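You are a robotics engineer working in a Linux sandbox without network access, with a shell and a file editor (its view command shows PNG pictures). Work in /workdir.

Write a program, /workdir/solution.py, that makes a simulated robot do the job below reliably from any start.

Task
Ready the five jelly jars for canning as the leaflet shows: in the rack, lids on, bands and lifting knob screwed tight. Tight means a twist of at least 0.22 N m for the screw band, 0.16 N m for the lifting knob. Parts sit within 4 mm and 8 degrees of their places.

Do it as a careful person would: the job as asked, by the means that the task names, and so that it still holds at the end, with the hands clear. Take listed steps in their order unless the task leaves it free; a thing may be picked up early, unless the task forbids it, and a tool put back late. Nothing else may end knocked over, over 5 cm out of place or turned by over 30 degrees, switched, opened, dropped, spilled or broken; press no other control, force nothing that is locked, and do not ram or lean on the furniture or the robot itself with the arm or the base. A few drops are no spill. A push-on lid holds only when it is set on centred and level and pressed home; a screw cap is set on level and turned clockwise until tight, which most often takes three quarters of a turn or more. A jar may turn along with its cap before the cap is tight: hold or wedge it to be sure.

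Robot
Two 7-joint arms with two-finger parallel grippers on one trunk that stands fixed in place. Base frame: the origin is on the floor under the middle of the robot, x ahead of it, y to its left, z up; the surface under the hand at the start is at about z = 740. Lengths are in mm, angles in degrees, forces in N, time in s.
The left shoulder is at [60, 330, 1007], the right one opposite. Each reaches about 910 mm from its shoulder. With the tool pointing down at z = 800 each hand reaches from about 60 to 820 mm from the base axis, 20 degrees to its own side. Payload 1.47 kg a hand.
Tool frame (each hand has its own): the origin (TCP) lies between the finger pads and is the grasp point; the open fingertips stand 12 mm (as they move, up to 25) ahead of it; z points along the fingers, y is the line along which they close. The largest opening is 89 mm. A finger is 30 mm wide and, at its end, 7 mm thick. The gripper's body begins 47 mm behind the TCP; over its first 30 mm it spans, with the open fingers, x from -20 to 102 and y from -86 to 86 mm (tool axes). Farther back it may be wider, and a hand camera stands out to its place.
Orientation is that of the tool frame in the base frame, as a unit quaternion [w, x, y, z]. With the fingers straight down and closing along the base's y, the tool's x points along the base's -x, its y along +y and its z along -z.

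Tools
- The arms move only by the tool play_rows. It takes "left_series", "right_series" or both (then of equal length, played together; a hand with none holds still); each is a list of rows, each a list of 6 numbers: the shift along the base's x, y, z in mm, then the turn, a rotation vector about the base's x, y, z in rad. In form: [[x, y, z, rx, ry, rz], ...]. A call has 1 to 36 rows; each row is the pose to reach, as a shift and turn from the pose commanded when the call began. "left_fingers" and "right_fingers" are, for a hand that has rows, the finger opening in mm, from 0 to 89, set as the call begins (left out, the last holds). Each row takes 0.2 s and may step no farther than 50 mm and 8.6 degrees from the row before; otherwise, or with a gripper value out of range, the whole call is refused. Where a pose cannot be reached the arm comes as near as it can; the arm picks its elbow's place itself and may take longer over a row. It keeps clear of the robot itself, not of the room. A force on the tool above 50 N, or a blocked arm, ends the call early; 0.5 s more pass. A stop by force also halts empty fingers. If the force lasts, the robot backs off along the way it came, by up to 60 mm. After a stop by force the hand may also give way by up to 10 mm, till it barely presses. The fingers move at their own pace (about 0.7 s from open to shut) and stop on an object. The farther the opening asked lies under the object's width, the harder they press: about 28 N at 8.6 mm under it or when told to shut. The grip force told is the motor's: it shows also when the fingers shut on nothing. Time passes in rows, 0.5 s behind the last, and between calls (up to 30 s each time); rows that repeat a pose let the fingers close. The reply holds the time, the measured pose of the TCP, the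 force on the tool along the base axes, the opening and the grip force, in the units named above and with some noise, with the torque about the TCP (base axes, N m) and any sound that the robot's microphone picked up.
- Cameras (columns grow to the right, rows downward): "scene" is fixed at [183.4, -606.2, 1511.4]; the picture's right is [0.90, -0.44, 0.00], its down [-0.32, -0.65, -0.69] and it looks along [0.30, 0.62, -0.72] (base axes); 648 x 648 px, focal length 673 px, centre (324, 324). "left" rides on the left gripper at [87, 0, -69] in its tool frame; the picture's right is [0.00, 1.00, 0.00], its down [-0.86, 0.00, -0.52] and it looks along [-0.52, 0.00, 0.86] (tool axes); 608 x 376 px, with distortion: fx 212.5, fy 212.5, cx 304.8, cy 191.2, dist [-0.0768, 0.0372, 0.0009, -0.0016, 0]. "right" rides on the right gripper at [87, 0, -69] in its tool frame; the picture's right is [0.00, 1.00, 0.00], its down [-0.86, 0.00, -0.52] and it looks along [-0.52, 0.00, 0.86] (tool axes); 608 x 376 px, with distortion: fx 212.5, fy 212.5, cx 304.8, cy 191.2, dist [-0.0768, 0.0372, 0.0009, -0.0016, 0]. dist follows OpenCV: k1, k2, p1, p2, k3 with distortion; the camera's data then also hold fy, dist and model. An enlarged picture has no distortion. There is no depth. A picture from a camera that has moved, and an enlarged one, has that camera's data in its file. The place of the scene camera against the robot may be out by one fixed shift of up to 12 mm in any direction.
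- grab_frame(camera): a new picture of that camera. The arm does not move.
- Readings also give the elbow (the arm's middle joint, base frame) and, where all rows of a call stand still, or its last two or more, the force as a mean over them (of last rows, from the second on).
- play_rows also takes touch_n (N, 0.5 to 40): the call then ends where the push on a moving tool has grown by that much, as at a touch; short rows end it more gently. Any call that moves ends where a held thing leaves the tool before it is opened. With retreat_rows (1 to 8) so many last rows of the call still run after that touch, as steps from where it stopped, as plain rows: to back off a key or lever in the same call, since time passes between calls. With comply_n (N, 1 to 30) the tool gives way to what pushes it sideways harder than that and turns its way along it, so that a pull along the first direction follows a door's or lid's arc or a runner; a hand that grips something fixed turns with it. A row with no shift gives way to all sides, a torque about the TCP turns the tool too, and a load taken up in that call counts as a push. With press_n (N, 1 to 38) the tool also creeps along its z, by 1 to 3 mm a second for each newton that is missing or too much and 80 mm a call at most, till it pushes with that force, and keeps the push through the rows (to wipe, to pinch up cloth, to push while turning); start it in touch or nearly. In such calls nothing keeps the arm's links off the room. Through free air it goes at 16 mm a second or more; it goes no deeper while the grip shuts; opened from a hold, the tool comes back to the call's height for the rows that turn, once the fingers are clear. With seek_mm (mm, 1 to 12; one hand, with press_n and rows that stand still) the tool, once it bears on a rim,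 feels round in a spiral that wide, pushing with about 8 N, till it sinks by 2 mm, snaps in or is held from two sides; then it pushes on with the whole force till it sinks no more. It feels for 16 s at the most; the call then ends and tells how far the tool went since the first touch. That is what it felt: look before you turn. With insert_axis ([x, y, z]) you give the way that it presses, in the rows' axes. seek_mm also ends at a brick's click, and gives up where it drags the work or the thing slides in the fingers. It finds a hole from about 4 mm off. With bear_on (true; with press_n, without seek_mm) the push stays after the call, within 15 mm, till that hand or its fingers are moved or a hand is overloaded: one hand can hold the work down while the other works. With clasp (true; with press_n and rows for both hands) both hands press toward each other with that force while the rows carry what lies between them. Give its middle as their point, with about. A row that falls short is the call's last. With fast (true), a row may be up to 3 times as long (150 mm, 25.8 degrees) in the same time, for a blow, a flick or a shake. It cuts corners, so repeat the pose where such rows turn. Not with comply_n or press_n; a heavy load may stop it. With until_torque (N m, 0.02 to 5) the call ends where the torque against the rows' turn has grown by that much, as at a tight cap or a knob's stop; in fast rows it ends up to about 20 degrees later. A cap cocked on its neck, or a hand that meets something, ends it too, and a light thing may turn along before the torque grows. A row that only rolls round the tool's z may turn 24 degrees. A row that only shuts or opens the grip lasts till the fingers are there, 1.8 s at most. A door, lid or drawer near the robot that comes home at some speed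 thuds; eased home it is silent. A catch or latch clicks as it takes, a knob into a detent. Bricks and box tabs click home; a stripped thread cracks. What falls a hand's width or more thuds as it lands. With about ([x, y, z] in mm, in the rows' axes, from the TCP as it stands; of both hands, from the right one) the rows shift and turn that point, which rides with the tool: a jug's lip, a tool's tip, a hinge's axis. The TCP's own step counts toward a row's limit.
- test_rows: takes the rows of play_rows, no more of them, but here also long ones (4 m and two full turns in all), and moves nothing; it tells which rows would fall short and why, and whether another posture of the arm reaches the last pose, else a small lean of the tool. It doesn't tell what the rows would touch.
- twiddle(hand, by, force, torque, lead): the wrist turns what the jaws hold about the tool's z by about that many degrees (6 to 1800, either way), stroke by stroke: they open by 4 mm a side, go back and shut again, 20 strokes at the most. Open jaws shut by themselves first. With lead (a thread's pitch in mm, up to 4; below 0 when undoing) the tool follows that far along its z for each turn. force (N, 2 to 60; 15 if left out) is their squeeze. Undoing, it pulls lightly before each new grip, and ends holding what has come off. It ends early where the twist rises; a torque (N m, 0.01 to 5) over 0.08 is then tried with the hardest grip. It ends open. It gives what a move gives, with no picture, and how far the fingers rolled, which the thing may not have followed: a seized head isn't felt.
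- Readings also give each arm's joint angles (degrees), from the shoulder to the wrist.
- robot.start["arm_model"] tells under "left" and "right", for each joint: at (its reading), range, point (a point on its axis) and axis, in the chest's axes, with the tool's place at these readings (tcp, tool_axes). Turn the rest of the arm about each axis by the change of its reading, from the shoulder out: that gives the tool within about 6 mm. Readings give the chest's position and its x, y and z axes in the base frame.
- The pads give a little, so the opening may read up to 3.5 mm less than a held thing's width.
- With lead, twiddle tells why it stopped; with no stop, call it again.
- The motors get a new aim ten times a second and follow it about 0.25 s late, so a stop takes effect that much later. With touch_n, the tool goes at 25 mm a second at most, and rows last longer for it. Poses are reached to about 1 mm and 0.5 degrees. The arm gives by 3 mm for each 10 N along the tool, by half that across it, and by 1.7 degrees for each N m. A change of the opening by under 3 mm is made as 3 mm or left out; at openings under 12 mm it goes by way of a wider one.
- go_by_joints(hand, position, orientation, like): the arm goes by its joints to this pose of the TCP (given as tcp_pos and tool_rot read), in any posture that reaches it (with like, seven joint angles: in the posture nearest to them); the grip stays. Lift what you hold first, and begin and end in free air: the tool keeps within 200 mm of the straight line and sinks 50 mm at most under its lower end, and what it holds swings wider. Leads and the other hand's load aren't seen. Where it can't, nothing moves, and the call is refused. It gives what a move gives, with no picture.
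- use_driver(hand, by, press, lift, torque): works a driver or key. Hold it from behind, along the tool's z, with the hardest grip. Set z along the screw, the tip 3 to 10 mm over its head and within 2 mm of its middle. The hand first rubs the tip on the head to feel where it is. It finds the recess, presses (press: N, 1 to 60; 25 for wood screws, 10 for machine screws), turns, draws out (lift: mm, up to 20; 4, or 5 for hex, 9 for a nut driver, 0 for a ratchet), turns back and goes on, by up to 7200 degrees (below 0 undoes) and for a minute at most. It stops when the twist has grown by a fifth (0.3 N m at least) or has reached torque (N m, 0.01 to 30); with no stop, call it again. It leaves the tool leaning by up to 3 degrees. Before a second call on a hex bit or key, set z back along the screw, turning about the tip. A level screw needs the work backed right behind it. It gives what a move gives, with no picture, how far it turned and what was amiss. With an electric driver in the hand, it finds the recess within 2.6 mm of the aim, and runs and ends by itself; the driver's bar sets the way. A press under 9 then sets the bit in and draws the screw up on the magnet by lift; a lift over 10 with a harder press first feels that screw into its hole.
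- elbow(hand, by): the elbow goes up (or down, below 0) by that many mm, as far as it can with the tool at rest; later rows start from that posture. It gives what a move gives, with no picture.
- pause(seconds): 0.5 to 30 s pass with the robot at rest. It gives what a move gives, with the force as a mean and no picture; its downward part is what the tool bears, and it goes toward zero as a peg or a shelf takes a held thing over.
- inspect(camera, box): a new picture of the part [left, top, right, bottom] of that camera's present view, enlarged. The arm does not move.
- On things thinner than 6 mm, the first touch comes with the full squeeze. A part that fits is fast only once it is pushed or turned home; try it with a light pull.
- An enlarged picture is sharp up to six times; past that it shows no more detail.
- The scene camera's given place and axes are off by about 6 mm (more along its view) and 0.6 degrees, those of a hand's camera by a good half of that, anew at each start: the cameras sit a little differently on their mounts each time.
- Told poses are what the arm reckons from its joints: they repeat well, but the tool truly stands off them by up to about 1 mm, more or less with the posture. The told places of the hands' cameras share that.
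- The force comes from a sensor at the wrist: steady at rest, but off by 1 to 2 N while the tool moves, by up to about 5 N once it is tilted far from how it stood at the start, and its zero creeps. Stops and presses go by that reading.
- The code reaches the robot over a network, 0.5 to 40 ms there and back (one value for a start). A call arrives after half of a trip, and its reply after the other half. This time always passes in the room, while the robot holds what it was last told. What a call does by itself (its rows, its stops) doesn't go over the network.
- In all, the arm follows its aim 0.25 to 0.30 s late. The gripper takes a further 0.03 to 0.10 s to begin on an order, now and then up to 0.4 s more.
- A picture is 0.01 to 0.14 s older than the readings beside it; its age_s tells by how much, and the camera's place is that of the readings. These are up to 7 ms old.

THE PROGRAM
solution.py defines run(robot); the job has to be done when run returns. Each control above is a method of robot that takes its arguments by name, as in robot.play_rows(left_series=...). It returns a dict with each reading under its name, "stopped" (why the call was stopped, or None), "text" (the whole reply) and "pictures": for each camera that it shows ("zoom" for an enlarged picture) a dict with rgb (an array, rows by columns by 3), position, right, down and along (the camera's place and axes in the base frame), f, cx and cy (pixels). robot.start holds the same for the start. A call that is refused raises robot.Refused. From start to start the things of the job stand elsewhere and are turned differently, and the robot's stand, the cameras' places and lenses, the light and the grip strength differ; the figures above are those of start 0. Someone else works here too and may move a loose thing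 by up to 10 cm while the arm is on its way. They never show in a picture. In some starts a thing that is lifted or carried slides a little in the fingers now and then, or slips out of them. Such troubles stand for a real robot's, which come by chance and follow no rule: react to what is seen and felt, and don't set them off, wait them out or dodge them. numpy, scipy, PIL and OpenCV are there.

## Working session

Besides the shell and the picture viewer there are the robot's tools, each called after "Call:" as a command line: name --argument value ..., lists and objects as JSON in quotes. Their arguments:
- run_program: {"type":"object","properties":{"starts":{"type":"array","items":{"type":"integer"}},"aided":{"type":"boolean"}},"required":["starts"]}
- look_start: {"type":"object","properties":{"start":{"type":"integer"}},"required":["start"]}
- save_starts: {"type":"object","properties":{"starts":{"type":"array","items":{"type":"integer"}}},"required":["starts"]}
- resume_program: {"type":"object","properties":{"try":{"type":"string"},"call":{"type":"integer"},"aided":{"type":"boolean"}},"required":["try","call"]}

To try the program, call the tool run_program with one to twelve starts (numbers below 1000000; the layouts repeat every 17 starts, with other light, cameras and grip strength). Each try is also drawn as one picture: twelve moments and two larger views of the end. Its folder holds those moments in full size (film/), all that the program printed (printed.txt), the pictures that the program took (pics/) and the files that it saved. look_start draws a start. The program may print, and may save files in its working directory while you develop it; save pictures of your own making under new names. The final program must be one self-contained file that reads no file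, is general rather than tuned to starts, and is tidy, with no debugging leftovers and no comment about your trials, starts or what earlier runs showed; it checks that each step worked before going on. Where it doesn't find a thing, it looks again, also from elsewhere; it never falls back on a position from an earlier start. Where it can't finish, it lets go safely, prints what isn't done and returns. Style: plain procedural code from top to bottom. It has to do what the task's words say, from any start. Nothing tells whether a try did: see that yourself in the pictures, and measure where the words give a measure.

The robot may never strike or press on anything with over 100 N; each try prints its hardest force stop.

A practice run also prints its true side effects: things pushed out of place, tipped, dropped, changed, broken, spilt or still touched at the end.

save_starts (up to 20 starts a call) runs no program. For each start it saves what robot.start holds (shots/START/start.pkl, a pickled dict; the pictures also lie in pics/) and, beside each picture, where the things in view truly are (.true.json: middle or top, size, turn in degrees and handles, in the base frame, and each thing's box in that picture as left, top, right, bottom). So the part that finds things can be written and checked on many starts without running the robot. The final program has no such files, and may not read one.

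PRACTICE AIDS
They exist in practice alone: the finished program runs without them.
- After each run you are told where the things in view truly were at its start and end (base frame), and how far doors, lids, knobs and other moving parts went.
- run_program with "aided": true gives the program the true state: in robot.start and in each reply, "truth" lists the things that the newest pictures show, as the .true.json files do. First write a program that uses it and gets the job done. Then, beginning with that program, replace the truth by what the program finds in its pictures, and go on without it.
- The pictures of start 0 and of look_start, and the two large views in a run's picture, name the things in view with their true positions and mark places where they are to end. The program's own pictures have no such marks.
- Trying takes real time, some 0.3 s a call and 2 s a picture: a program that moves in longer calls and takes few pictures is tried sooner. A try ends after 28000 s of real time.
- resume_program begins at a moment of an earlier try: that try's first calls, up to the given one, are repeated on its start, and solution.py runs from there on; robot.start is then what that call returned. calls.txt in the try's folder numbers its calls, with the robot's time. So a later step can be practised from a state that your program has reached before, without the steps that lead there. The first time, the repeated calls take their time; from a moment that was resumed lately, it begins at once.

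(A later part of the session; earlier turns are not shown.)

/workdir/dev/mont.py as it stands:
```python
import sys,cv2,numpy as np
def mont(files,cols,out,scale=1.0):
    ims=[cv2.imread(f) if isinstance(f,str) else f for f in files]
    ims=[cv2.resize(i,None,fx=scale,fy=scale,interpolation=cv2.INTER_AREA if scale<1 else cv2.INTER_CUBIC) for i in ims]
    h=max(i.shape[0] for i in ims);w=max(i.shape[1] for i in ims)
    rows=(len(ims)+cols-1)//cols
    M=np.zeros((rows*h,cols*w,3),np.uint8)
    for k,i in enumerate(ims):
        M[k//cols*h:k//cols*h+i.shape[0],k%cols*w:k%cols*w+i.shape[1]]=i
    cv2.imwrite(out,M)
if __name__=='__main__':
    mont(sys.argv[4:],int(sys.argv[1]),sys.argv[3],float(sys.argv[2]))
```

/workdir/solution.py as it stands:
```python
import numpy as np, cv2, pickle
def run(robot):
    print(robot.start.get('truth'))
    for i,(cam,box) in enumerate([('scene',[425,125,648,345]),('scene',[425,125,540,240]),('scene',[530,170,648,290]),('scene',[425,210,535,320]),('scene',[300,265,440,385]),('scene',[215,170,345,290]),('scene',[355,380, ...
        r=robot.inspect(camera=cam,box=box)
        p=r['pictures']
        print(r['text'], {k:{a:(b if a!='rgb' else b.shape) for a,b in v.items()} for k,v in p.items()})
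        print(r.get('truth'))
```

View /workdir/tmp/a.png

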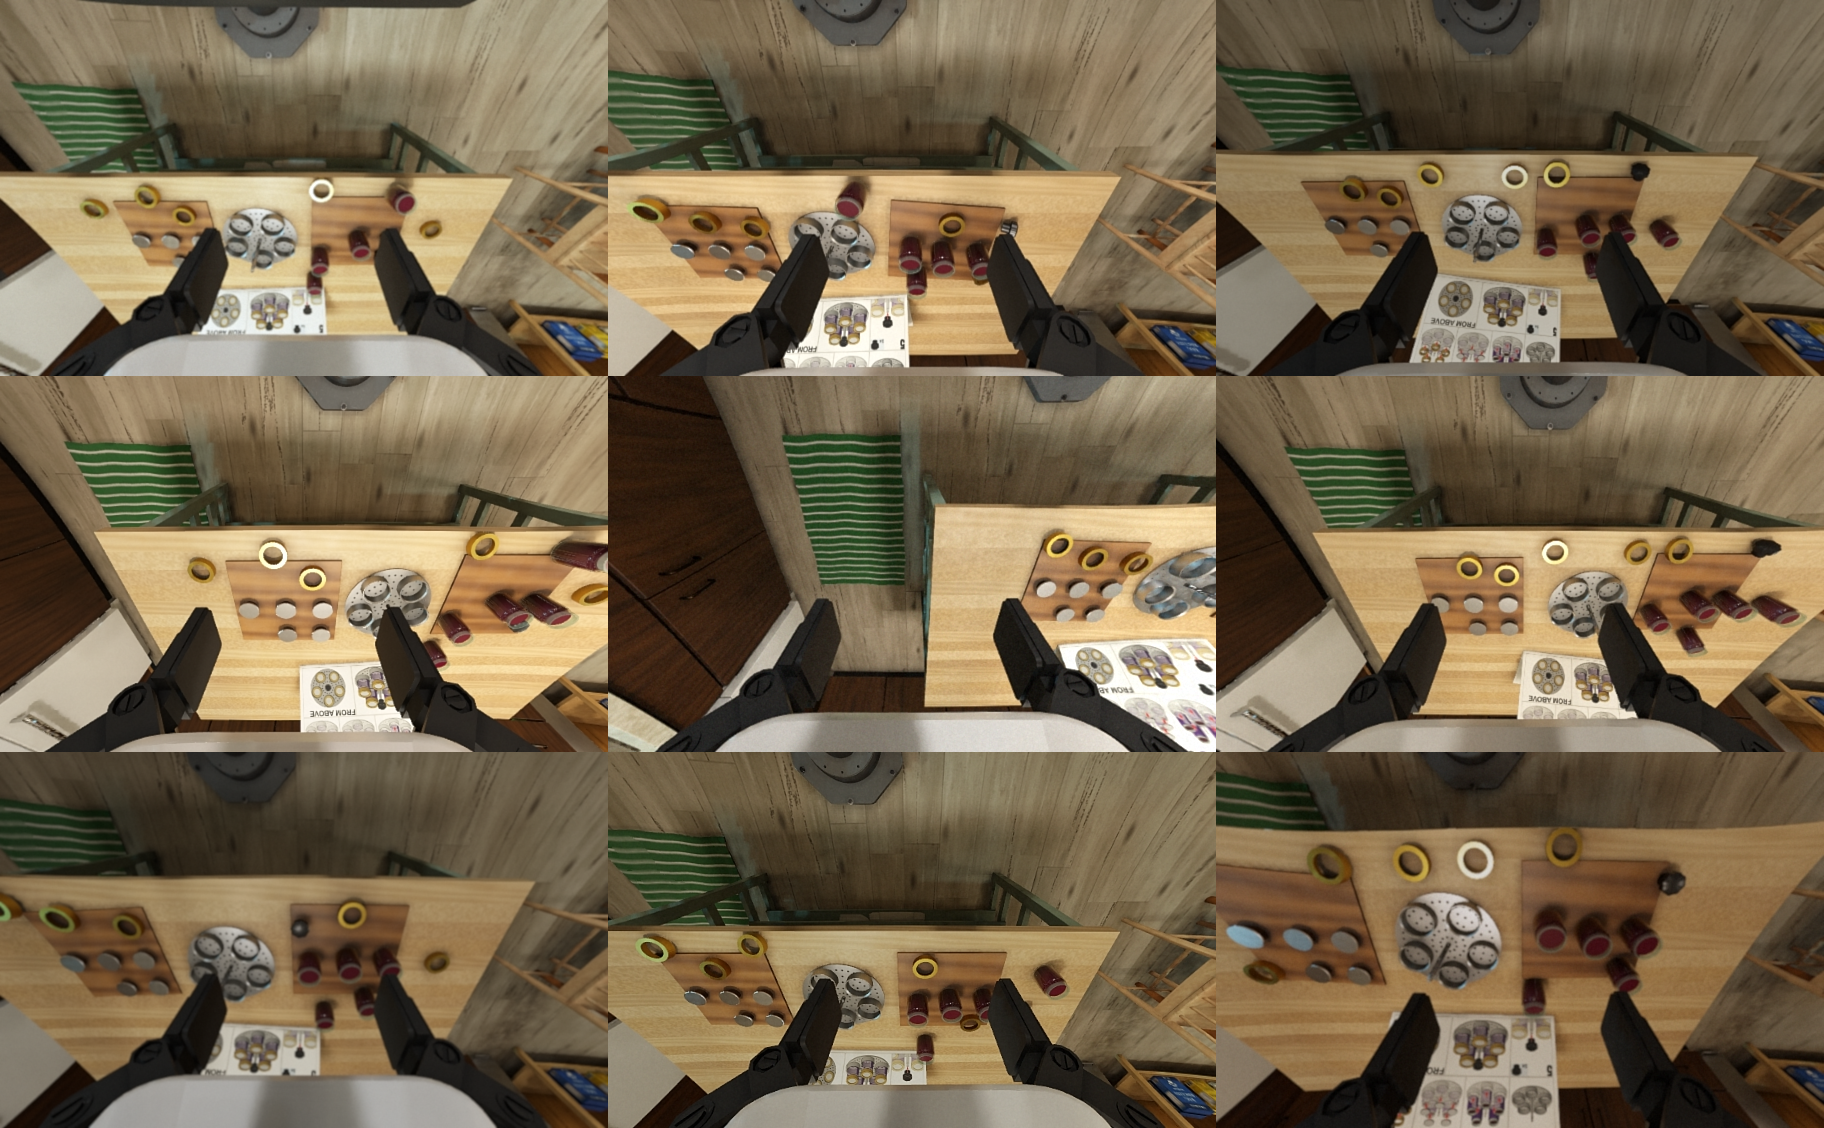

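```bash
cd /workdir; cat > dev/base.py <<'E'
import numpy as np, cv2, pickle, time
from scipy.spatial.transform import Rotation as Rot
S={}
def note(r):
    S.update(r); return r
def pose(h):
    q=S[h+'_tool_rot']
    return np.array(S[h+'_tcp_pos'],float), Rot.from_quat([q[1],q[2],q[3],q[0]]).as_matrix()
def rz(d): return Rot.from_euler('z',d,degrees=True).as_matrix()
def ry(d): return Rot.from_euler('y',d,degrees=True).as_matrix()
DOWN=np.diag([-1.,1,-1])
def ori(yaw,lean=0): return rz(yaw)@ry(-lean)@DOWN
def rows_to(h,p,R,step=45,turn=8):
    p0,R0=pose(h)
    d=np.array(p,float)-p0; w=Rot.from_matrix(R@R0.T).as_rotvec()
    n=int(max(1,np.ceil(np.linalg.norm(d)/step),np.ceil(np.degrees(np.linalg.norm(w))/turn)))
    return [list(map(float,np.r_[d,w]*(k+1)/n)) for k in range(n)]
def move(robot,h,p,R=None,fingers=None,step=45,hold=1,**kw):
    if R is None: R=pose(h)[1]
    rows=rows_to(h,p,R,step)
    rows+=[rows[-1]]*hold
    a={h+'_series':rows}
    if fingers is not None: a[h+'_fingers']=fingers
    return note(robot.play_rows(**a,**kw))
def grip(robot,h,w,n=5):
    return note(robot.play_rows(**{h+'_series':[[0]*6]*n,h+'_fingers':w}))
def show(tag,h):
    p,R=pose(h)
    print(tag,'t',S['clock'],'p',p,'z',R[:,2].round(3),'yaw',round(np.degrees(np.arctan2(-R[0,1],R[1,1])),1),'F',S[h+'_ft_force'],'T',S[h+'_torque'],'gap',S[h+'_finger_gap'],S[h+'_grasp_force'],'stop',S['stopped'])
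def zoom(robot,h,box):
    r=robot.inspect(camera=h,box=box)
    return r['pictures']['zoom']
E
cat dev/base.py - > solution.py <<'E'
def run(robot):
    note(robot.start)
    t=time.time()
    r=move(robot,'right',[400,-400,1050],ori(0))
    print(r['text'],r['pictures'].keys(),r.keys(),time.time()-t)
    h='left'; out=[]
    def shot(tag,box=[184,70,424,310]):
        z=zoom(robot,h,box); out.append((tag,z,pose(h))); show(tag,h); print(S[h+'_joint angles'],z['f'],z['cx'],z['cy'],z['rgb'].shape)
    for yaw in (0,-70,70):
        move(robot,h,[560,40,930],ori(yaw)); shot('rack',[144,20,464,340])
    move(robot,h,[530,310,930],ori(0))
    move(robot,h,[530,310,870],ori(0)); shot('jar')
    move(robot,h,[554,212,870],ori(0)); shot('band')
    move(robot,h,[400,480,900],ori(0))
    move(robot,h,[400,480,830],ori(0)); shot('knob')
    shot('full',[0,0,608,376])
    move(robot,h,[400,480,950],ori(0))
    move(robot,h,[547,-146,950],ori(-30))
    move(robot,h,[547,-146,820],ori(-30)); shot('lid')
    move(robot,h,[547,-146,950],ori(-30))
    move(robot,h,[600,100,950],ori(0))
    for tgt,lean in (([780,40,820],0),([780,40,820],10),([780,40,820],20),([700,40,820],0),([720,40,820],0),([874,307,800],20),([874,307,800],30)):
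        r=robot.test_rows(left_series=rows_to(h,tgt,ori(-20,lean))); print(tgt,lean,r['text']); print([k for k in r])
    pickle.dump(out,open('exp1.pkl','wb'))
    print(time.time()-t)
E
```

```text
(no output)
```

Call:
run_program --starts '[4]'

```text
start 4: the program ran to its end; ended at 35 s after 29 calls; force stops 0; side effects: none; picture: runs/004_start4/film.png
truly, at the start (base frame, mm): canner rack middle [560.0, 40.0, 799.0], turned -90.0 degrees; plum jelly jar middle [530.0, 398.0, 783.0], turned -90.0 degrees; flat jar lid middle [547.0, -146.0, 763.0], turned -100.0 degrees; plum jelly jar middle [530.0, 310.0, 783.0], turned -90.0 degrees; flat jar lid middle [531.0, -233.0, 763.0], turned -100.0 degrees; plum jelly jar middle [541.0, 492.0, 776.0], turned -43.0 degrees; flat jar lid middle [515.0, -319.0, 763.0], turned -100.0 degrees; plum jelly jar middle [420.0, 337.0, 783.0], turned 50.0 degrees; flat jar lid middle [633.0, -162.0, 763.0], turned -100.0 degrees; plum jelly jar middle [649.0, 200.0, 783.0], turned 153.0 degrees; flat jar lid middle [617.0, -249.0, 763.0], turned -100.0 degrees; screw band middle [406.0, -23.0, 748.0], turned -179.0 degrees; screw band middle [385.0, -206.0, 752.0], turned 46.0 degrees; screw band middle [588.0, -367.0, 755.0], turned 77.0 degrees; screw band middle [554.0, 212.0, 755.0], turned -60.0 degrees; screw band middle [674.0, 350.0, 752.0], turned 51.0 degrees
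truly, at the end (base frame, mm): canner rack middle [560.0, 40.0, 799.0], turned -90.0 degrees; plum jelly jar middle [530.0, 398.0, 783.0], turned -90.0 degrees; flat jar lid middle [547.0, -146.0, 763.0], turned -100.0 degrees; plum jelly jar middle [530.0, 310.0, 783.0], turned -90.0 degrees; flat jar lid middle [531.0, -233.0, 763.0], turned -100.0 degrees; plum jelly jar middle [541.0, 492.0, 776.0], turned -43.0 degrees; flat jar lid middle [515.0, -319.0, 763.0], turned -100.0 degrees; plum jelly jar middle [420.0, 337.0, 783.0], turned 50.0 degrees; flat jar lid middle [633.0, -162.0, 763.0], turned -100.0 degrees; plum jelly jar middle [649.0, 200.0, 783.0], turned 153.0 degrees; flat jar lid middle [617.0, -249.0, 763.0], turned -100.0 degrees; screw band middle [406.0, -23.0, 748.0], turned -179.0 degrees; screw band middle [385.0, -206.0, 752.0], turned 46.0 degrees; screw band middle [588.0, -367.0, 755.0], turned 77.0 degrees; screw band middle [554.0, 212.0, 755.0], turned -60.0 degrees; screw band middle [674.0, 350.0, 752.0], turned 51.0 degrees
 0.5] T [-0.05, 0.08, 0.0] gap 89.0 0.1 stop None
[-65.3, 96.5, 109.8, 118.4, -86.7, 110.5, -127.5] 321.9 304.4 191.1 (378, 608, 3)
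band t 18.1 p [554.2 211.8 869.7] z [-0.006 -0.    -1.   ] yaw 0.1 F [-0.1, 0.3, -0.7] T [-0.05, 0.01, 0.02] gap 89.0 0.2 stop None
[-49.5, 93.2, 108.0, 109.6, -86.7, 108.1, -119.7] 321.9 304.4 191.1 (378, 608, 3)
knob t 23.0 p [399.2 480.1 829.8] z [-0.    -0.004 -1.   ] yaw -0.3 F [-0.1, 0.5, 0.4] T [-0.08, 0.0, -0.02] gap 89.0 0.0 stop None
[-108.6, 99.6, 104.7, 140.2, -84.7, 106.7, -149.2] 321.9 304.4 191.1 (378, 608, 3)
full t 23.0 p [399.2 480.1 829.8] z [-0.    -0.004 -1.   ] yaw -0.3 F [-0.1, 0.5, 0.4] T [-0.08, 0.0, -0.02] gap 89.0 0.0 stop None
[-108.6, 99.6, 104.7, 140.2, -84.7, 106.7, -149.2] 205.2 302.9 192.5 (378, 608, 3)
lid t 30.4 p [ 546.7 -146.5  820.2] z [-0.001 -0.002 -1.   ] yaw -30.0 F [-0.3, 0.2, 0.0] T [-0.03, -0.03, -0.01] gap 89.0 0.1 stop None
[11.3, 79.2, 82.4, 59.6, -76.8, 88.9, -139.9] 321.9 304.4 191.1 (378, 608, 3)
[780, 40, 820] 0 left hand would fall short: row 5, 6 (row 5: the arm is stretched; short by 36.0 mm and 3.0 degrees; no clear posture reaches the last pose from here; it does with the tool turned by [-10.0, -28.0, 0.0] degrees about the base axes)
['stopped', 'text', 'left hand would fall short', 'pictures']
[780, 40, 820] 10 left hand would fall short: row 6 (row 6: the arm is stretched; short by 20.0 mm and 2.0 degrees; no clear posture reaches the last pose from here; it does with the tool turned by [12.0, -27.0, 4.0] degrees about the base axes)
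['stopped', 'text', 'left hand would fall short', 'pictures']
[780, 40, 820] 20 every row is in reach
['stopped', 'text', 'every row is in reach', 'pictures']
[700, 40, 820] 0 every row is in reach
['stopped', 'text', 'every row is in reach', 'pictures']
[720, 40, 820] 0 every row is in reach
['stopped', 'text', 'every row is in reach', 'pictures']
[874, 307, 800] 20 left hand would fall short: row 8, 9 (row 8: joint 7 at its end (1 is at the shoulder); short by 10.0 mm and 1.0 degrees; no clear posture reaches the last pose from here; it does with the tool turned by [12.0, -27.0, 7.0] degrees about the base axes)
['stopped', 'text', 'left hand would fall short', 'pictures']
[874, 307, 800] 30 left hand would fall short: row 9 (row 9: joint 7 at its end (1 is at the shoulder); short by 20.0 mm and 2.0 degrees; another posture of the arm reaches the last pose)
['stopped', 'text', 'left hand would fall short', 'pictures']
30.58894395828247
```

```bash
cd /workdir; head -c 4000 runs/004_start4/printed.txt; ls runs/004_start4 runs/004_start4/pics; ls; python3 dev/mont.py 3 1 tmp/a.png runs/004_start4/pics/*zoom.png
```

```text
clock: 2.2
left_tcp_pos: [328.1, 213.1, 1137.3]
left_tool_rot: [-0.002, 0.0, 1.0, -0.001]
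left_ft_force: [-0.1, 0.1, 0.1]
left_torque: [-0.01, -0.01, 0.0]
left_finger_gap: 89.0
left_grasp_force: 0.1
left_joint angles: [63.2, -38.6, -24.2, 118.4, -14.8, 97.5, -138.1]
left_elbow: [14.0, 469.1, 1266.2]
right_tcp_pos: [399.9, -400.4, 1049.7]
right_tool_rot: [0.0, 0.0, 1.0, 0.0]
right_ft_force: [-0.5, 0.0, -0.2]
right_torque: [0.01, -0.07, 0.0]
right_finger_gap: 89.0
right_grasp_force: 0.0
right_joint angles: [45.2, -38.0, -42.0, 126.7, -24.5, 84.0, -167.5]
right_elbow: [-21.3, -461.0, 1262.0]
right joints allow a turn about the tool's z of: [360.0, -60.0]
chest position: [0.0, -0.1, 1007.0]
chest axes: [[1.0, -0.0001, 0.0], [0.0001, 1.0, 0.0], [0.0, 0.0, 1.0]] dict_keys([]) dict_keys(['stopped', 'text', 'clock', 'left_tcp_pos', 'left_tool_rot', 'left_ft_force', 'left_torque', 'left_finger_gap', 'left_grasp_force', 'left_joint angles', 'left_elbow', 'right_tcp_pos', 'right_tool_rot', 'right_ft_force', 'right_torque', 'right_finger_gap', 'right_grasp_force', 'right_joint angles', 'right_elbow', "right joints allow a turn about the tool's z of", 'chest position', 'chest axes', 'pictures']) 1.5314679145812988
rack t 4.7 p [560.7  39.6 929.6] z [-0.002 -0.    -1.   ] yaw 0.1 F [0.4, 0.0, 0.2] T [0.0, 0.07, -0.02] gap 89.0 0.0 stop None
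[58.9, 26.6, -35.3, 93.0, 16.6, 65.8, -160.4] 240.5 303.8 202.2 (378, 608, 3)
rack t 7.9 p [558.5  39.1 930.1] z [ 0.004 -0.    -1.   ] yaw -64.6 F [0.4, 0.2, 0.0] T [-0.02, 0.08, 0.0] gap 89.0 0.1 stop None
[-20.7, 83.1, 108.6, 88.3, -83.6, 108.6, -174.9] 240.5 303.8 202.2 (378, 608, 3)
rack t 12.9 p [561.3  41.4 930. ] z [ 0.002  0.001 -1.   ] yaw 69.9 F [0.4, 0.0, -0.1] T [-0.01, 0.07, -0.01] gap 89.0 0.2 stop None
[-21.9, 79.3, 104.8, 87.8, -79.5, 105.0, -41.4] 240.5 303.8 202.2 (378, 608, 3)
jar t 16.7 p [529.9 309.6 869.5] z [ 0.006  0.004 -1.   ] yaw -0.1 F [0.4, 0.3, 0.5] T [-0.05, 0.08, 0.0] gap 89.0 0.1 stop None
[-65.3, 96.5, 109.8, 118.4, -86.7, 110.5, -127.5] 321.9 304.4 191.1 (378, 608, 3)
band t 18.1 p [554.2 211.8 869.7] z [-0.006 -0.    -1.   ] yaw 0.1 F [-0.1, 0.3, -0.7] T [-0.05, 0.01, 0.02] gap 89.0 0.2 stop None
[-49.5, 93.2, 108.0, 109.6, -86.7, 108.1, -119.7] 321.9 304.4 191.1 (378, 608, 3)
knob t 23.0 p [399.2 480.1 829.8] z [-0.    -0.004 -1.   ] yaw -0.3 F [-0.1, 0.5, 0.4] T [-0.08, 0.0, -0.02] gap 89.0 0.0 stop None
[-108.6, 99.6, 104.7, 140.2, -84.7, 106.7, -149.2] 321.9 304.4 191.1 (378, 608, 3)
full t 23.0 p [399.2 480.1 829.8] z [-0.    -0.004 -1.   ] yaw -0.3 F [-0.1, 0.5, 0.4] T [-0.08, 0.0, -0.02] gap 89.0 0.0 stop None
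[-108.6, 99.6, 104.7, 140.2, -84.7, 106.7, -149.2] 205.2 302.9 192.5 (378, 608, 3)
lid t 30.4 p [ 546.7 -146.5  820.2] z [-0.001 -0.002 -1.   ] yaw -30.0 F [-0.3, 0.2, 0.0] T [-0.03, -0.03, -0.01] gap 89.0 0.1 stop None
[11.3, 79.2, 82.4, 59.6, -76.8, 88.9, -139.9] 321.9 304.4 191.1 (378, 608, 3)
[780, 40, 820] 0 left hand would fall short: row 5, 6 (row 5: the arm is stretched; short by 36.0 mm and 3.0 degrees; no clear posture reaches the last pose from here; it does with the tool turned by [-10.0, -28.0, 0.0] degrees about the base axes)
['stopped', 'text', 'left hand would fall short', 'pictures']
[780, 40, 820] 10 left hand would fall short: row 6 (row 6: the arm is stretched; short by 20.0 mm and 2.0 degrees; no clear posture reaches the last pose from here; it does with the tool turned by [12.0, -27.0, 4.0] degrees about the base axes)
['stopped', 'text', 'left hand would fall short', 'pictures']
[780, 40, 820] 20 every row is in reach
['stopped', 'text', 'every row is in reach', 'pictures']
[700, 40, 820] 0 every row is in reach
['stopped', 'text', 'every row is in reach', 'pictures']
[720, 40, 820] 0 every row is in reach
['stopped', 'text', 'every row is in reach', 'pictures']
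[874, 307, 800] 20 left hand would fall short: row 8, 9 (row 8: joint 7 at its end (1 is at the shoulder); short by 10.0 mm and 1.0 degrees; no clear posture reaches the lruns/004_start4:
calls.txt
exp1.pkl
film
film.png
pics
printed.txt
solution.py

runs/004_start4/pics:
000_left.json
000_left.png
000_right.json
000_right.png
000_scene.json
000_scene.png
003_zoom.json
003_zoom.png
006_zoom.json
006_zoom.png
008_zoom.json
008_zoom.png
012_zoom.json
012_zoom.png
015_zoom.json
015_zoom.png
018_zoom.json
018_zoom.png
019_zoom.json
019_zoom.png
025_zoom.json
025_zoom.png
dev
pics
runs
shots
solution.py
start0
tmp
```

View /workdir/tmp/a.png

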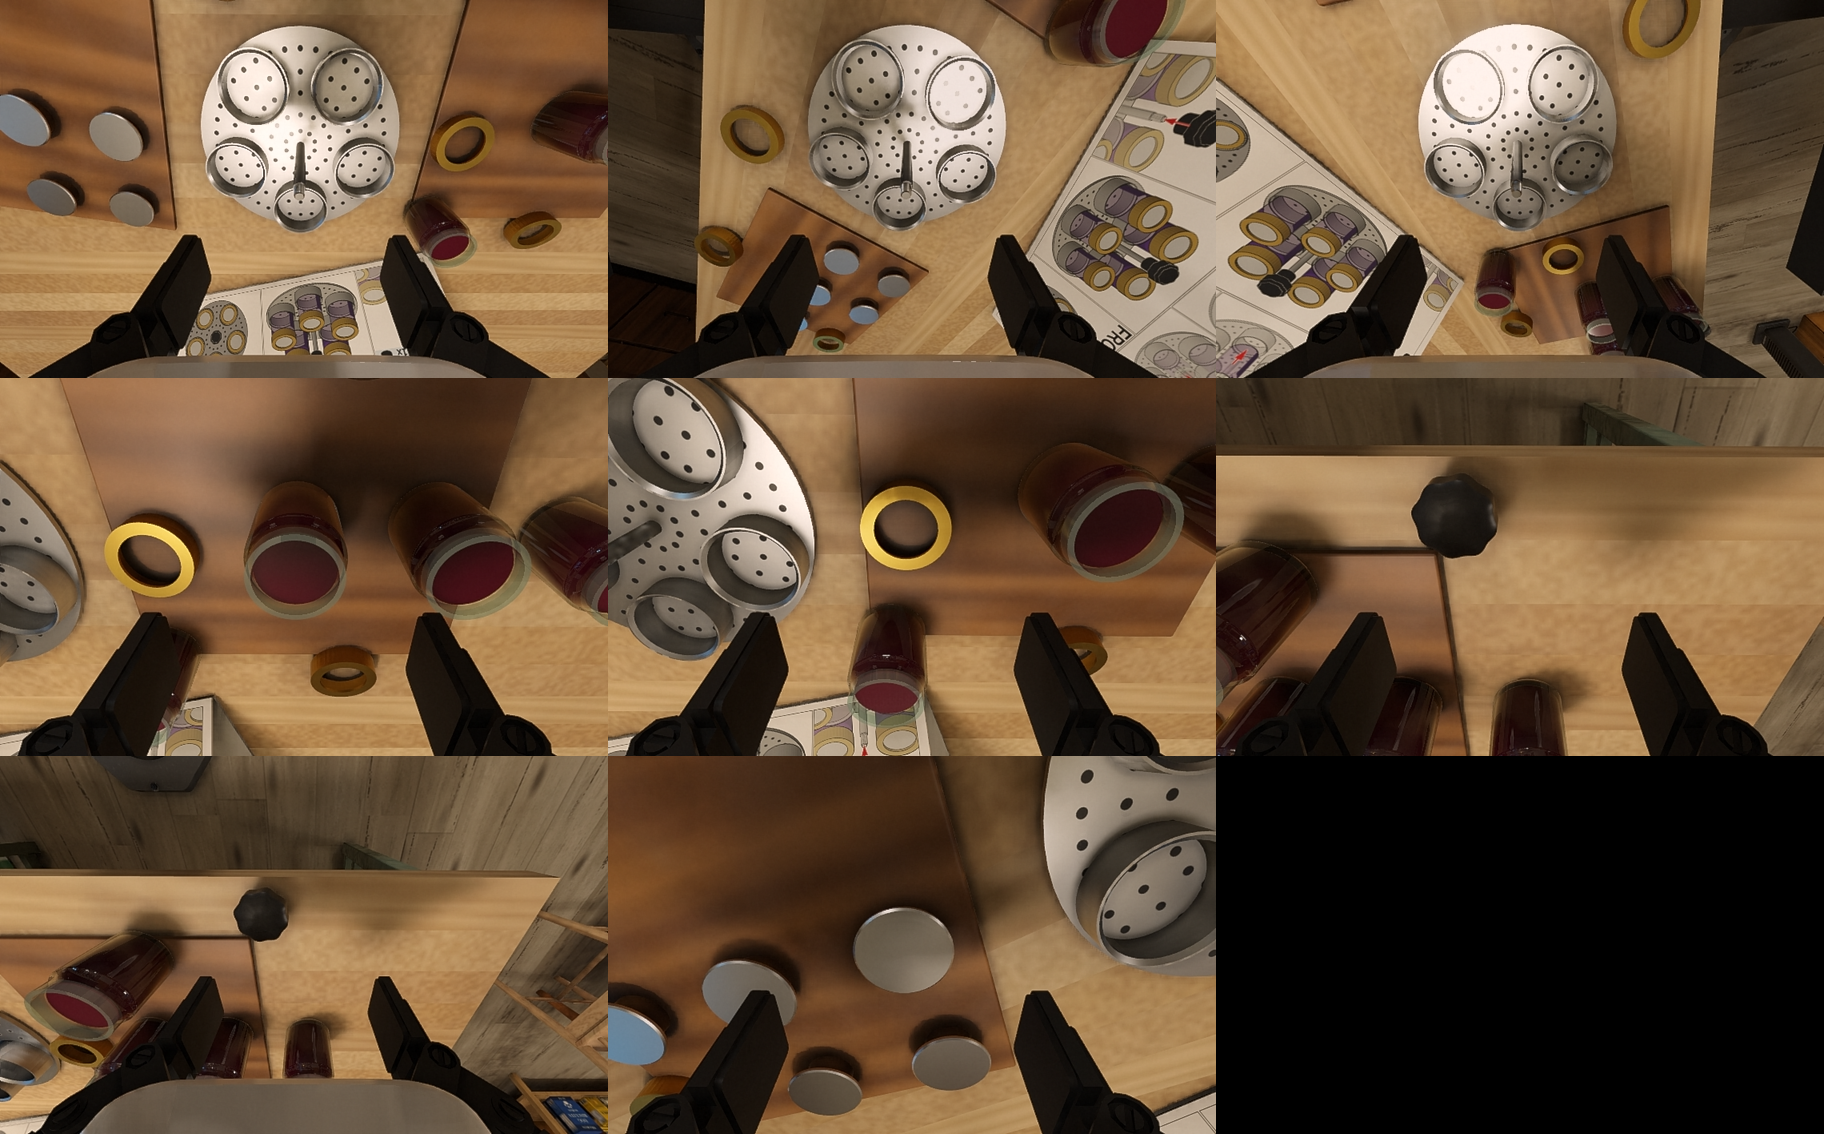

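View /workdir/runs/004_start4/film.png

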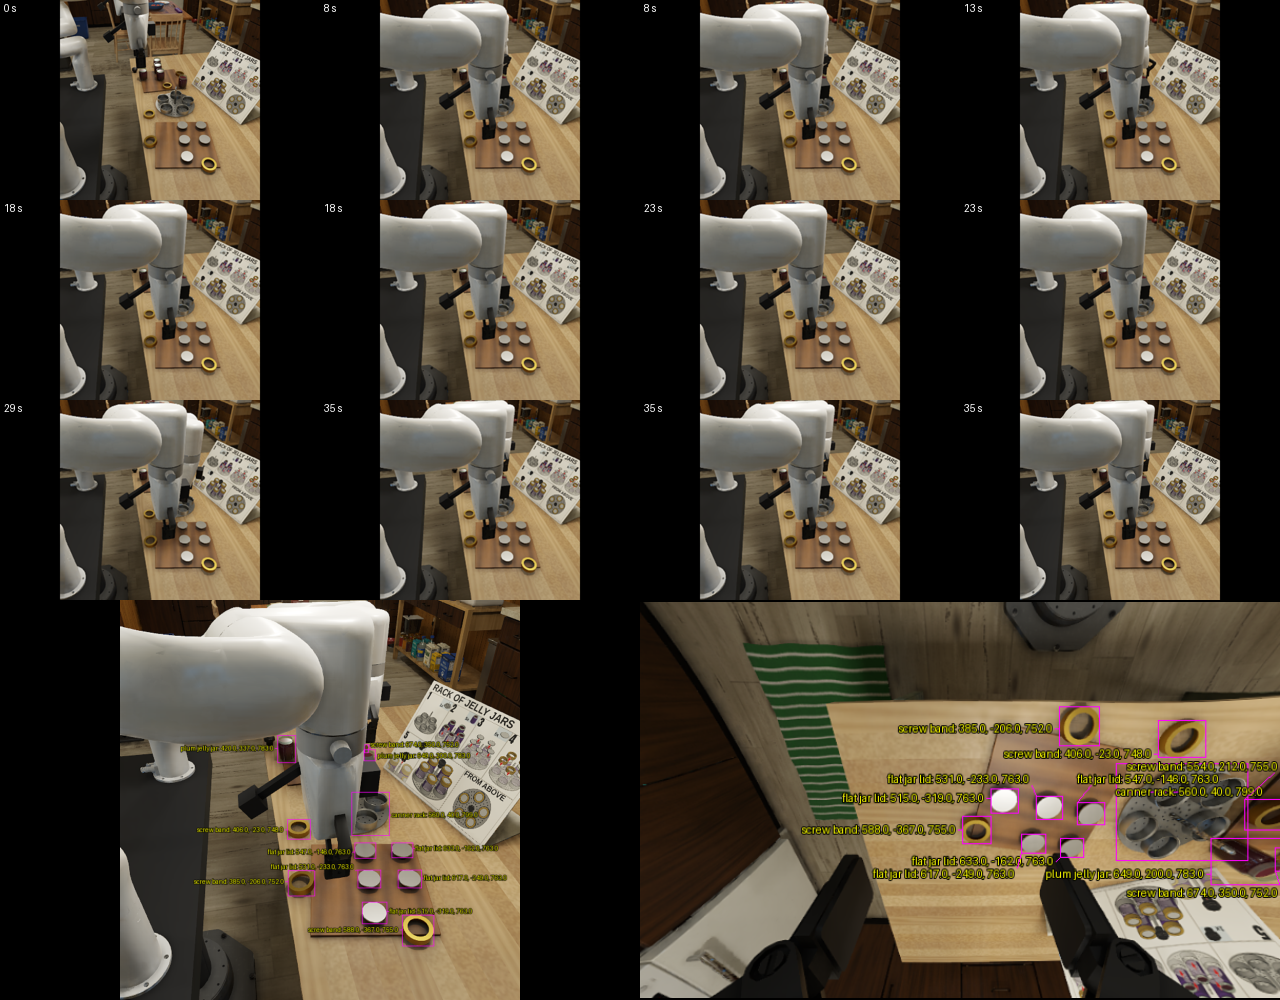

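```bash
cd /workdir; cat > dev/vis0.py <<'E'
import numpy as np, cv2, pickle
def proj(c,P):
    d=np.asarray(P,float)-c['position']
    z=d@c['along']
    return np.stack([c['cx']+c['f']*(d@c['right'])/z, c['cy']+c['f']*(d@c['down'])/z],-1)
def back(c,uv,z):
    uv=np.asarray(uv,float)
    r=c['along']+((uv[...,0]-c['cx'])/c['f'])[...,None]*c['right']+((uv[...,1]-c['cy'])/c['f'])[...,None]*c['down']
    return c['position']+r*((z-c['position'][2])/r[...,2])[...,None]
def rect(c,ctr,z,half,res):
    g=np.arange(-half,half+1e-6,res)
    X,Y=np.meshgrid(g,g,indexing='ij')
    P=np.stack([ctr[0]-X,ctr[1]-Y,np.full_like(X,z)],-1)
    uv=proj(c,P).astype(np.float32)
    return cv2.remap(c['rgb'],uv[...,0],uv[...,1],cv2.INTER_CUBIC)
E
python3 - <<'E'
import sys; sys.path.insert(0,'dev')
from vis0 import *; from mont import mont
O=pickle.load(open('runs/004_start4/exp1.pkl','rb'))
ims=[]
for z in (743,768):
  for tag,c,(p,R) in O[:3]:
    if z==743: print(R.T@(c['position']-p),R.T@c['along'])
    im=rect(c,(560,40),z,120,0.4)[...,::-1].copy()
    for k in range(0,601,50):
        cv2.line(im,(k,0),(k,8),(0,0,255));cv2.line(im,(0,k),(8,k),(0,0,255))
    cv2.circle(im,(300,300),270,(0,255,0),1)
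    ims.append(im)
mont(ims,3,'tmp/a.png')
E
```

```text
[ 88.63364573   1.87713365 -68.52286635] [-5.17712933e-01 -1.33712933e-04  8.55566287e-01]
[ 88.70336234  -0.57667141 -68.80814603] [-5.16366272e-01  6.14773225e-04  8.56405736e-01]
[ 86.01887422   1.61026211 -68.94294985] [-5.17129319e-01 -5.30731166e-04  8.55949792e-01]
```

View /workdir/tmp/a.png

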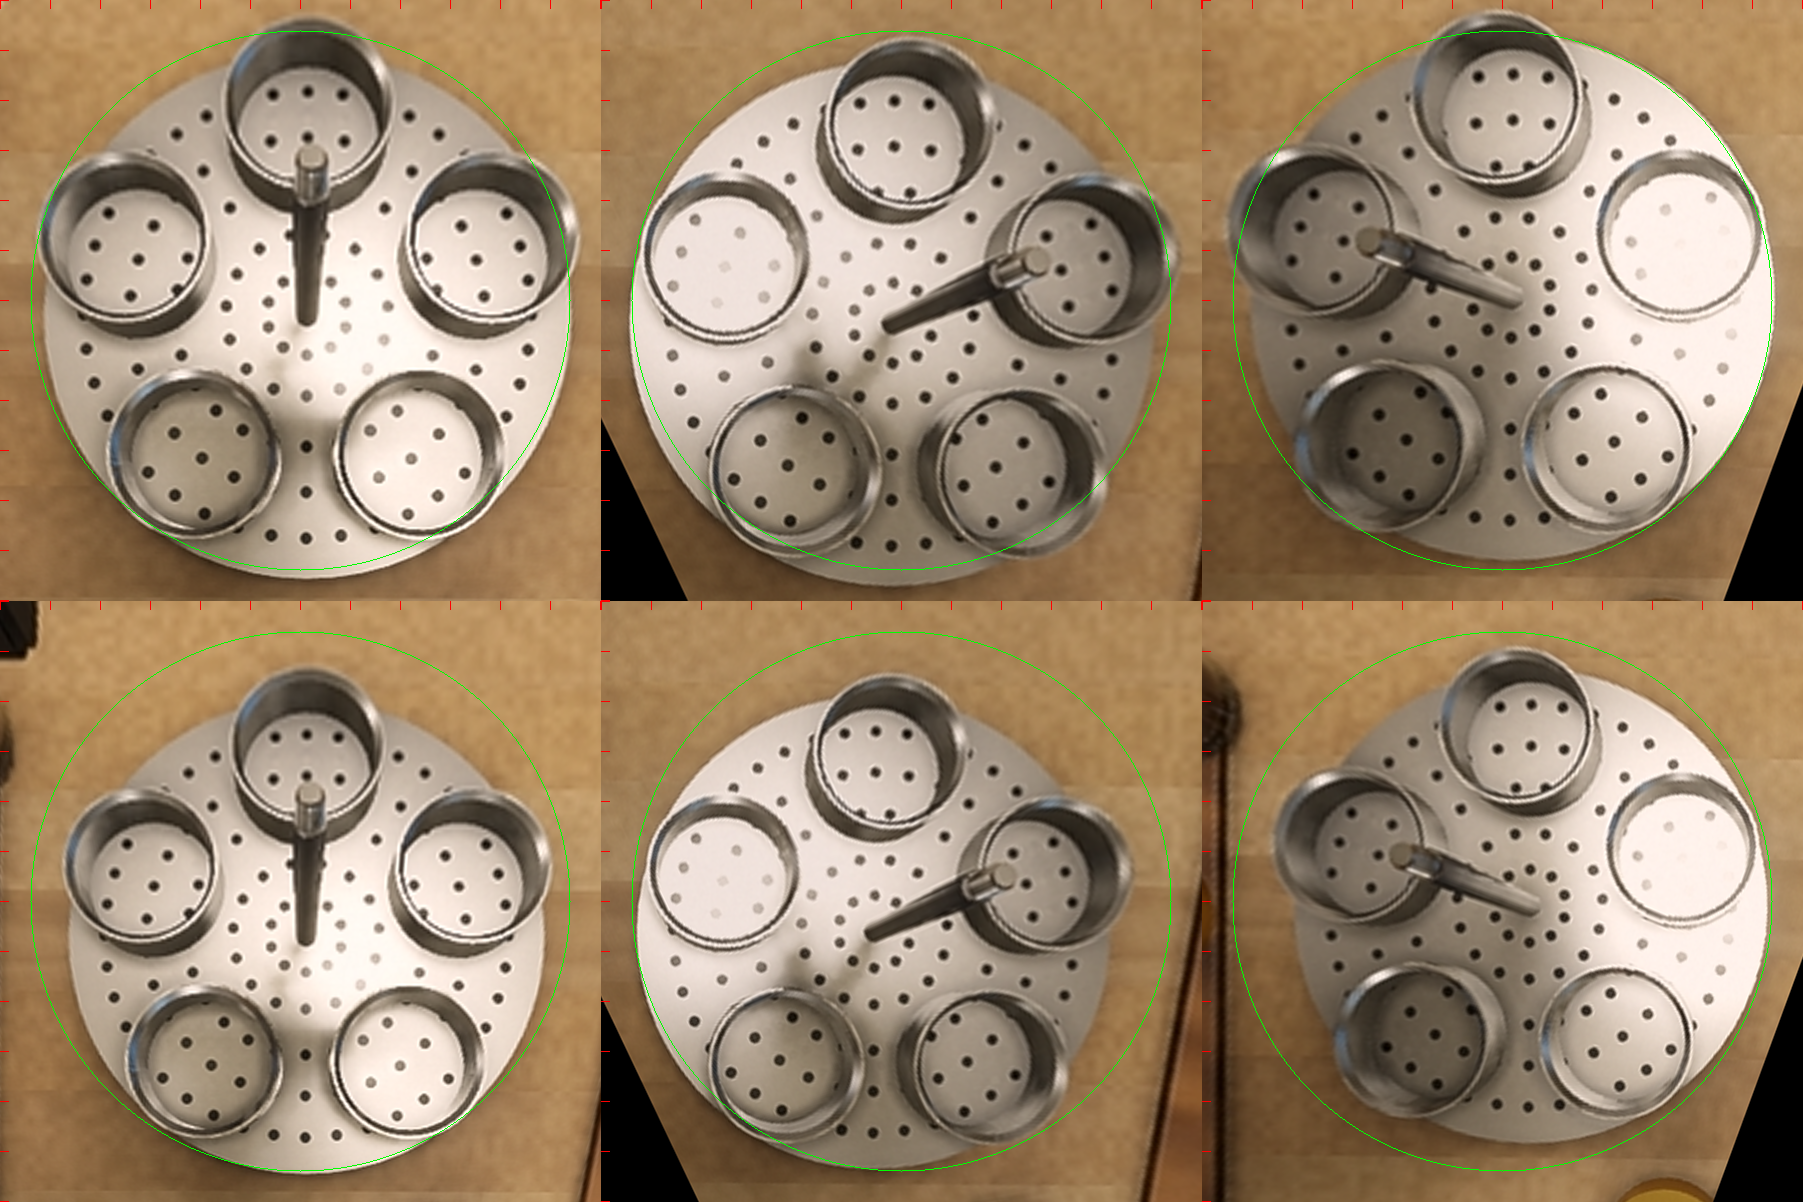

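```bash
cd /workdir; grep -n -m3 -A3 "zoom" runs/003_start4/printed.txt | cut -c1-300 | head -8; python3 - <<'E'
import sys; sys.path.insert(0,'dev')
from vis0 import *; from mont import mont
from scipy import ndimage as ndi
O=pickle.load(open('runs/004_start4/exp1.pkl','rb'))
tag,c,_=O[0]
im=rect(c,(560,40),743,120,0.4)
g=cv2.cvtColor(im,cv2.COLOR_RGB2GRAY).astype(np.float32)
bh=cv2.morphologyEx(g,cv2.MORPH_BLACKHAT,cv2.getStructuringElement(cv2.MORPH_ELLIPSE,(19,19)))
bg=g+bh
m=(bh/bg>0.2)
lab,n=ndi.label(m)
pts=[]
for k,sl in enumerate(ndi.find_objects(lab)):
    h,w=sl[0].stop-sl[0].start,sl[1].stop-sl[1].start
    if 8<h<18 and 8<w<18:
        y,x=ndi.center_of_mass(bh,lab,k+1); pts.append((560-(y-300)*.4,40-(x-300)*.4,np.sqrt((lab==k+1).sum()/np.pi)*.4))
pts=np.array(pts)
c0=np.array([554.4,37.4])
from scipy.optimize import least_squares
def res(q):
    r=np.hypot(*(pts[:,:2]-q[:2]).T); return np.min(np.abs(r[:,None]-q[2:]),1)
q=least_squares(res,np.r_[c0,16.4,33,53,71,89.6],loss='soft_l1',f_scale=.3).x; print(q)
d=pts[:,:2]-q[:2]; r=np.hypot(*d.T); a=np.degrees(np.arctan2(d[:,1],d[:,0]))
for R in q[2:]:
    k=abs(r-R)<1.5; print(round(R,1),np.sort(a[k]).round(1),pts[k,2].mean())
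E
```

```text
2:2.91 times; it has an f, cx and cy of its own {'zoom': {'position': array([ 312.6, -759.7, 1406.4]), 'right': array([ 0.9802, -0.1981,  0.    ]), 'down': array([-0.1193, -0.5905, -0.7982]), 'along': array([ 0.1581,  0.7824, -0.6024]), 'f': 1793.1, 'cx': -293.5, 'cy': 582.6, 'age_s': 0.102, 'rgb': 
3-[{'name': 'canner rack', 'centre': [560.0, 40.0, 799.0], 'size': [216.0, 216.0, 119.0], 'yaw': -90.0, 'tilt': 0, 'foot_top_z': [740.0, 859.0]}, {'name': 'plum jelly jar', 'centre': [530.0, 398.0, 783.0], 'size': [55.0, 55.0, 72.0], 'yaw': -90.0, 'tilt': 0, 'foot_top_z': [747.0, 819.0]}, {'name': '
4:5.63 times; it has an f, cx and cy of its own {'zoom': {'position': array([ 312.6, -759.7, 1406.4]), 'right': array([ 0.9802, -0.1981,  0.    ]), 'down': array([-0.1193, -0.5905, -0.7982]), 'along': array([ 0.1581,  0.7824, -0.6024]), 'f': 3477.0, 'cx': -569.1, 'cy': 1121.3, 'age_s': 0.085, 'rgb':
5-[{'name': 'canner rack', 'centre': [560.0, 40.0, 799.0], 'size': [216.0, 216.0, 119.0], 'yaw': -90.0, 'tilt': 0, 'foot_top_z': [740.0, 859.0]}, {'name': 'plum jelly jar', 'centre': [530.0, 398.0, 783.0], 'size': [55.0, 55.0, 72.0], 'yaw': -90.0, 'tilt': 0, 'foot_top_z': [747.0, 819.0]}, {'name': '
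6:5.40 times; it has an f, cx and cy of its own {'zoom': {'position': array([ 312.6, -759.7, 1406.4]), 'right': array([ 0.9802, -0.1981,  0.    ]), 'down': array([-0.1193, -0.5905, -0.7982]), 'along': array([ 0.1581,  0.7824, -0.6024]), 'f': 3332.1, 'cx': -1101.6, 'cy': 831.6, 'age_s': 0.082, 'rgb':
7-[{'name': 'canner rack', 'centre': [560.0, 40.0, 799.0], 'size': [216.0, 216.0, 119.0], 'yaw': -90.0, 'tilt': 0, 'foot_top_z': [740.0, 859.0]}, {'name': 'plum jelly jar', 'centre': [530.0, 398.0, 783.0], 'size': [55.0, 55.0, 72.0], 'yaw': -90.0, 'tilt': 0, 'foot_top_z': [747.0, 819.0]}, {'name': '
8-5.89 times; it has an f, cx and cy of its own {'zoom': {'position': array([ 312.6, -759.7, 1406.4]), 'right': array([ 0.9802, -0.1981,  0.    ]), 'down': array([-0.1193, -0.5905, -0.7982]), 'along': array([ 0.1581,  0.7824, -0.6024]), 'f': 3635.1, 'cx': -595.0, 'cy': 671.6, 'age_s': 0.088, 'rgb': 
9-[{'name': 'canner rack', 'centre': [560.0, 40.0, 799.0], 'size': [216.0, 216.0, 119.0], 'yaw': -90.0, 'tilt': 0, 'foot_top_z': [740.0, 859.0]}, {'name': 'plum jelly jar', 'centre': [530.0, 398.0, 783.0], 'size': [55.0, 55.0, 72.0], 'yaw': -90.0, 'tilt': 0, 'foot_top_z': [747.0, 819.0]}, {'name': '
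[554.20051273  37.29562133  16.17878235  32.52230586  52.80511066
  71.0824985   89.37761575]
16.2 [-107.7  -71.7  -35.7   35.9   71.6  107.5  143.4  179. ] 2.389667934555063
32.5 [-156.4 -107.8  -83.8  -59.9  -36.    13.4   35.8   59.9   83.7  107.6
  131.6  155.6  179.5] 2.457024155625623
52.8 [-151.4 -136.8 -108.   -36.1   35.8   64.6  107.8  136.4  150.8  179.7] 2.6510679786664935
71.1 [-156.2 -144.1 -132.1 -108.1  -84.   -72.   -60.   -36.1  -12.1   -0.2
   11.8   35.8   59.8   71.9   83.9  107.8  131.7  143.7  155.7  179.7] 2.654770255531658
89.4 [-171.3 -153.2 -144.2 -135.1 -117.1 -108.   -99.   -81.1  -72.1  -63.
  -36.1  -27.1   -9.2   -0.2    8.8   26.8   35.8   62.8   71.9   80.9
   98.8  107.7  116.8  134.7  143.7  152.7  170.7  179.7] 2.6789510415999596
```

```bash
cd /workdir; cat >> dev/base.py <<'E'
def yaw_of(h,R):
    t=Rot.align_vectors([[0,0,-1]],[R[:,2]])[0].as_matrix()@R
    y=np.degrees(np.arctan2(-t[0,1],t[1,1]))
    return (y+60)%360-60 if h=='left' else (y-60)%360+60-360
def go(robot,h,p,yaw,lean=0,fingers=None,hold=2):
    p0,R0=pose(h); y0=yaw_of(h,R0)
    n=int(np.ceil(abs(yaw-y0)/150+1e-9))
    for k in range(1,n+1):
        r=move(robot,h,p0+(np.array(p)-p0)*k/n,ori(y0+(yaw-y0)*k/n,lean*k/n),fingers=fingers,hold=hold)
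    return r
E
cat dev/base.py - > solution.py <<'E'
def run(robot):
    note(robot.start)
    t=time.time()
    out=[]
    def shot(h,tag,box=[124,60,484,284]):
        show(tag+' a',h)
        note(robot.pause(seconds=0.5)); show(tag+' b',h)
        z=zoom(robot,h,box); out.append((h,z,pose(h))); print(S[h+'_joint angles'],S[h+'_elbow'])
    go(robot,'right',[350,-450,1100],-120)
    h='left'
    for p,yaw in (([560,40,930],20),([560,40,930],90),([560,40,930],160),([560,40,930],230),([560,40,930],290),([560,40,1020],160),([500,40,900],160),([560,100,930],160)):
        go(robot,h,p,yaw); shot(h,str(yaw))
    go(robot,'left',[350,450,1100],120)
    h='right'
    for p,yaw in (([560,40,930],-20),([560,40,930],-90),([560,40,930],-160),([560,40,930],-230),([560,40,930],-290),([560,40,1020],-160),([500,40,900],-160),([560,100,930],-160)):
        go(robot,h,p,yaw); shot(h,str(yaw))
    pickle.dump(out,open('exp2.pkl','wb'))
    print(time.time()-t)
E
```

```text
(no output)
```

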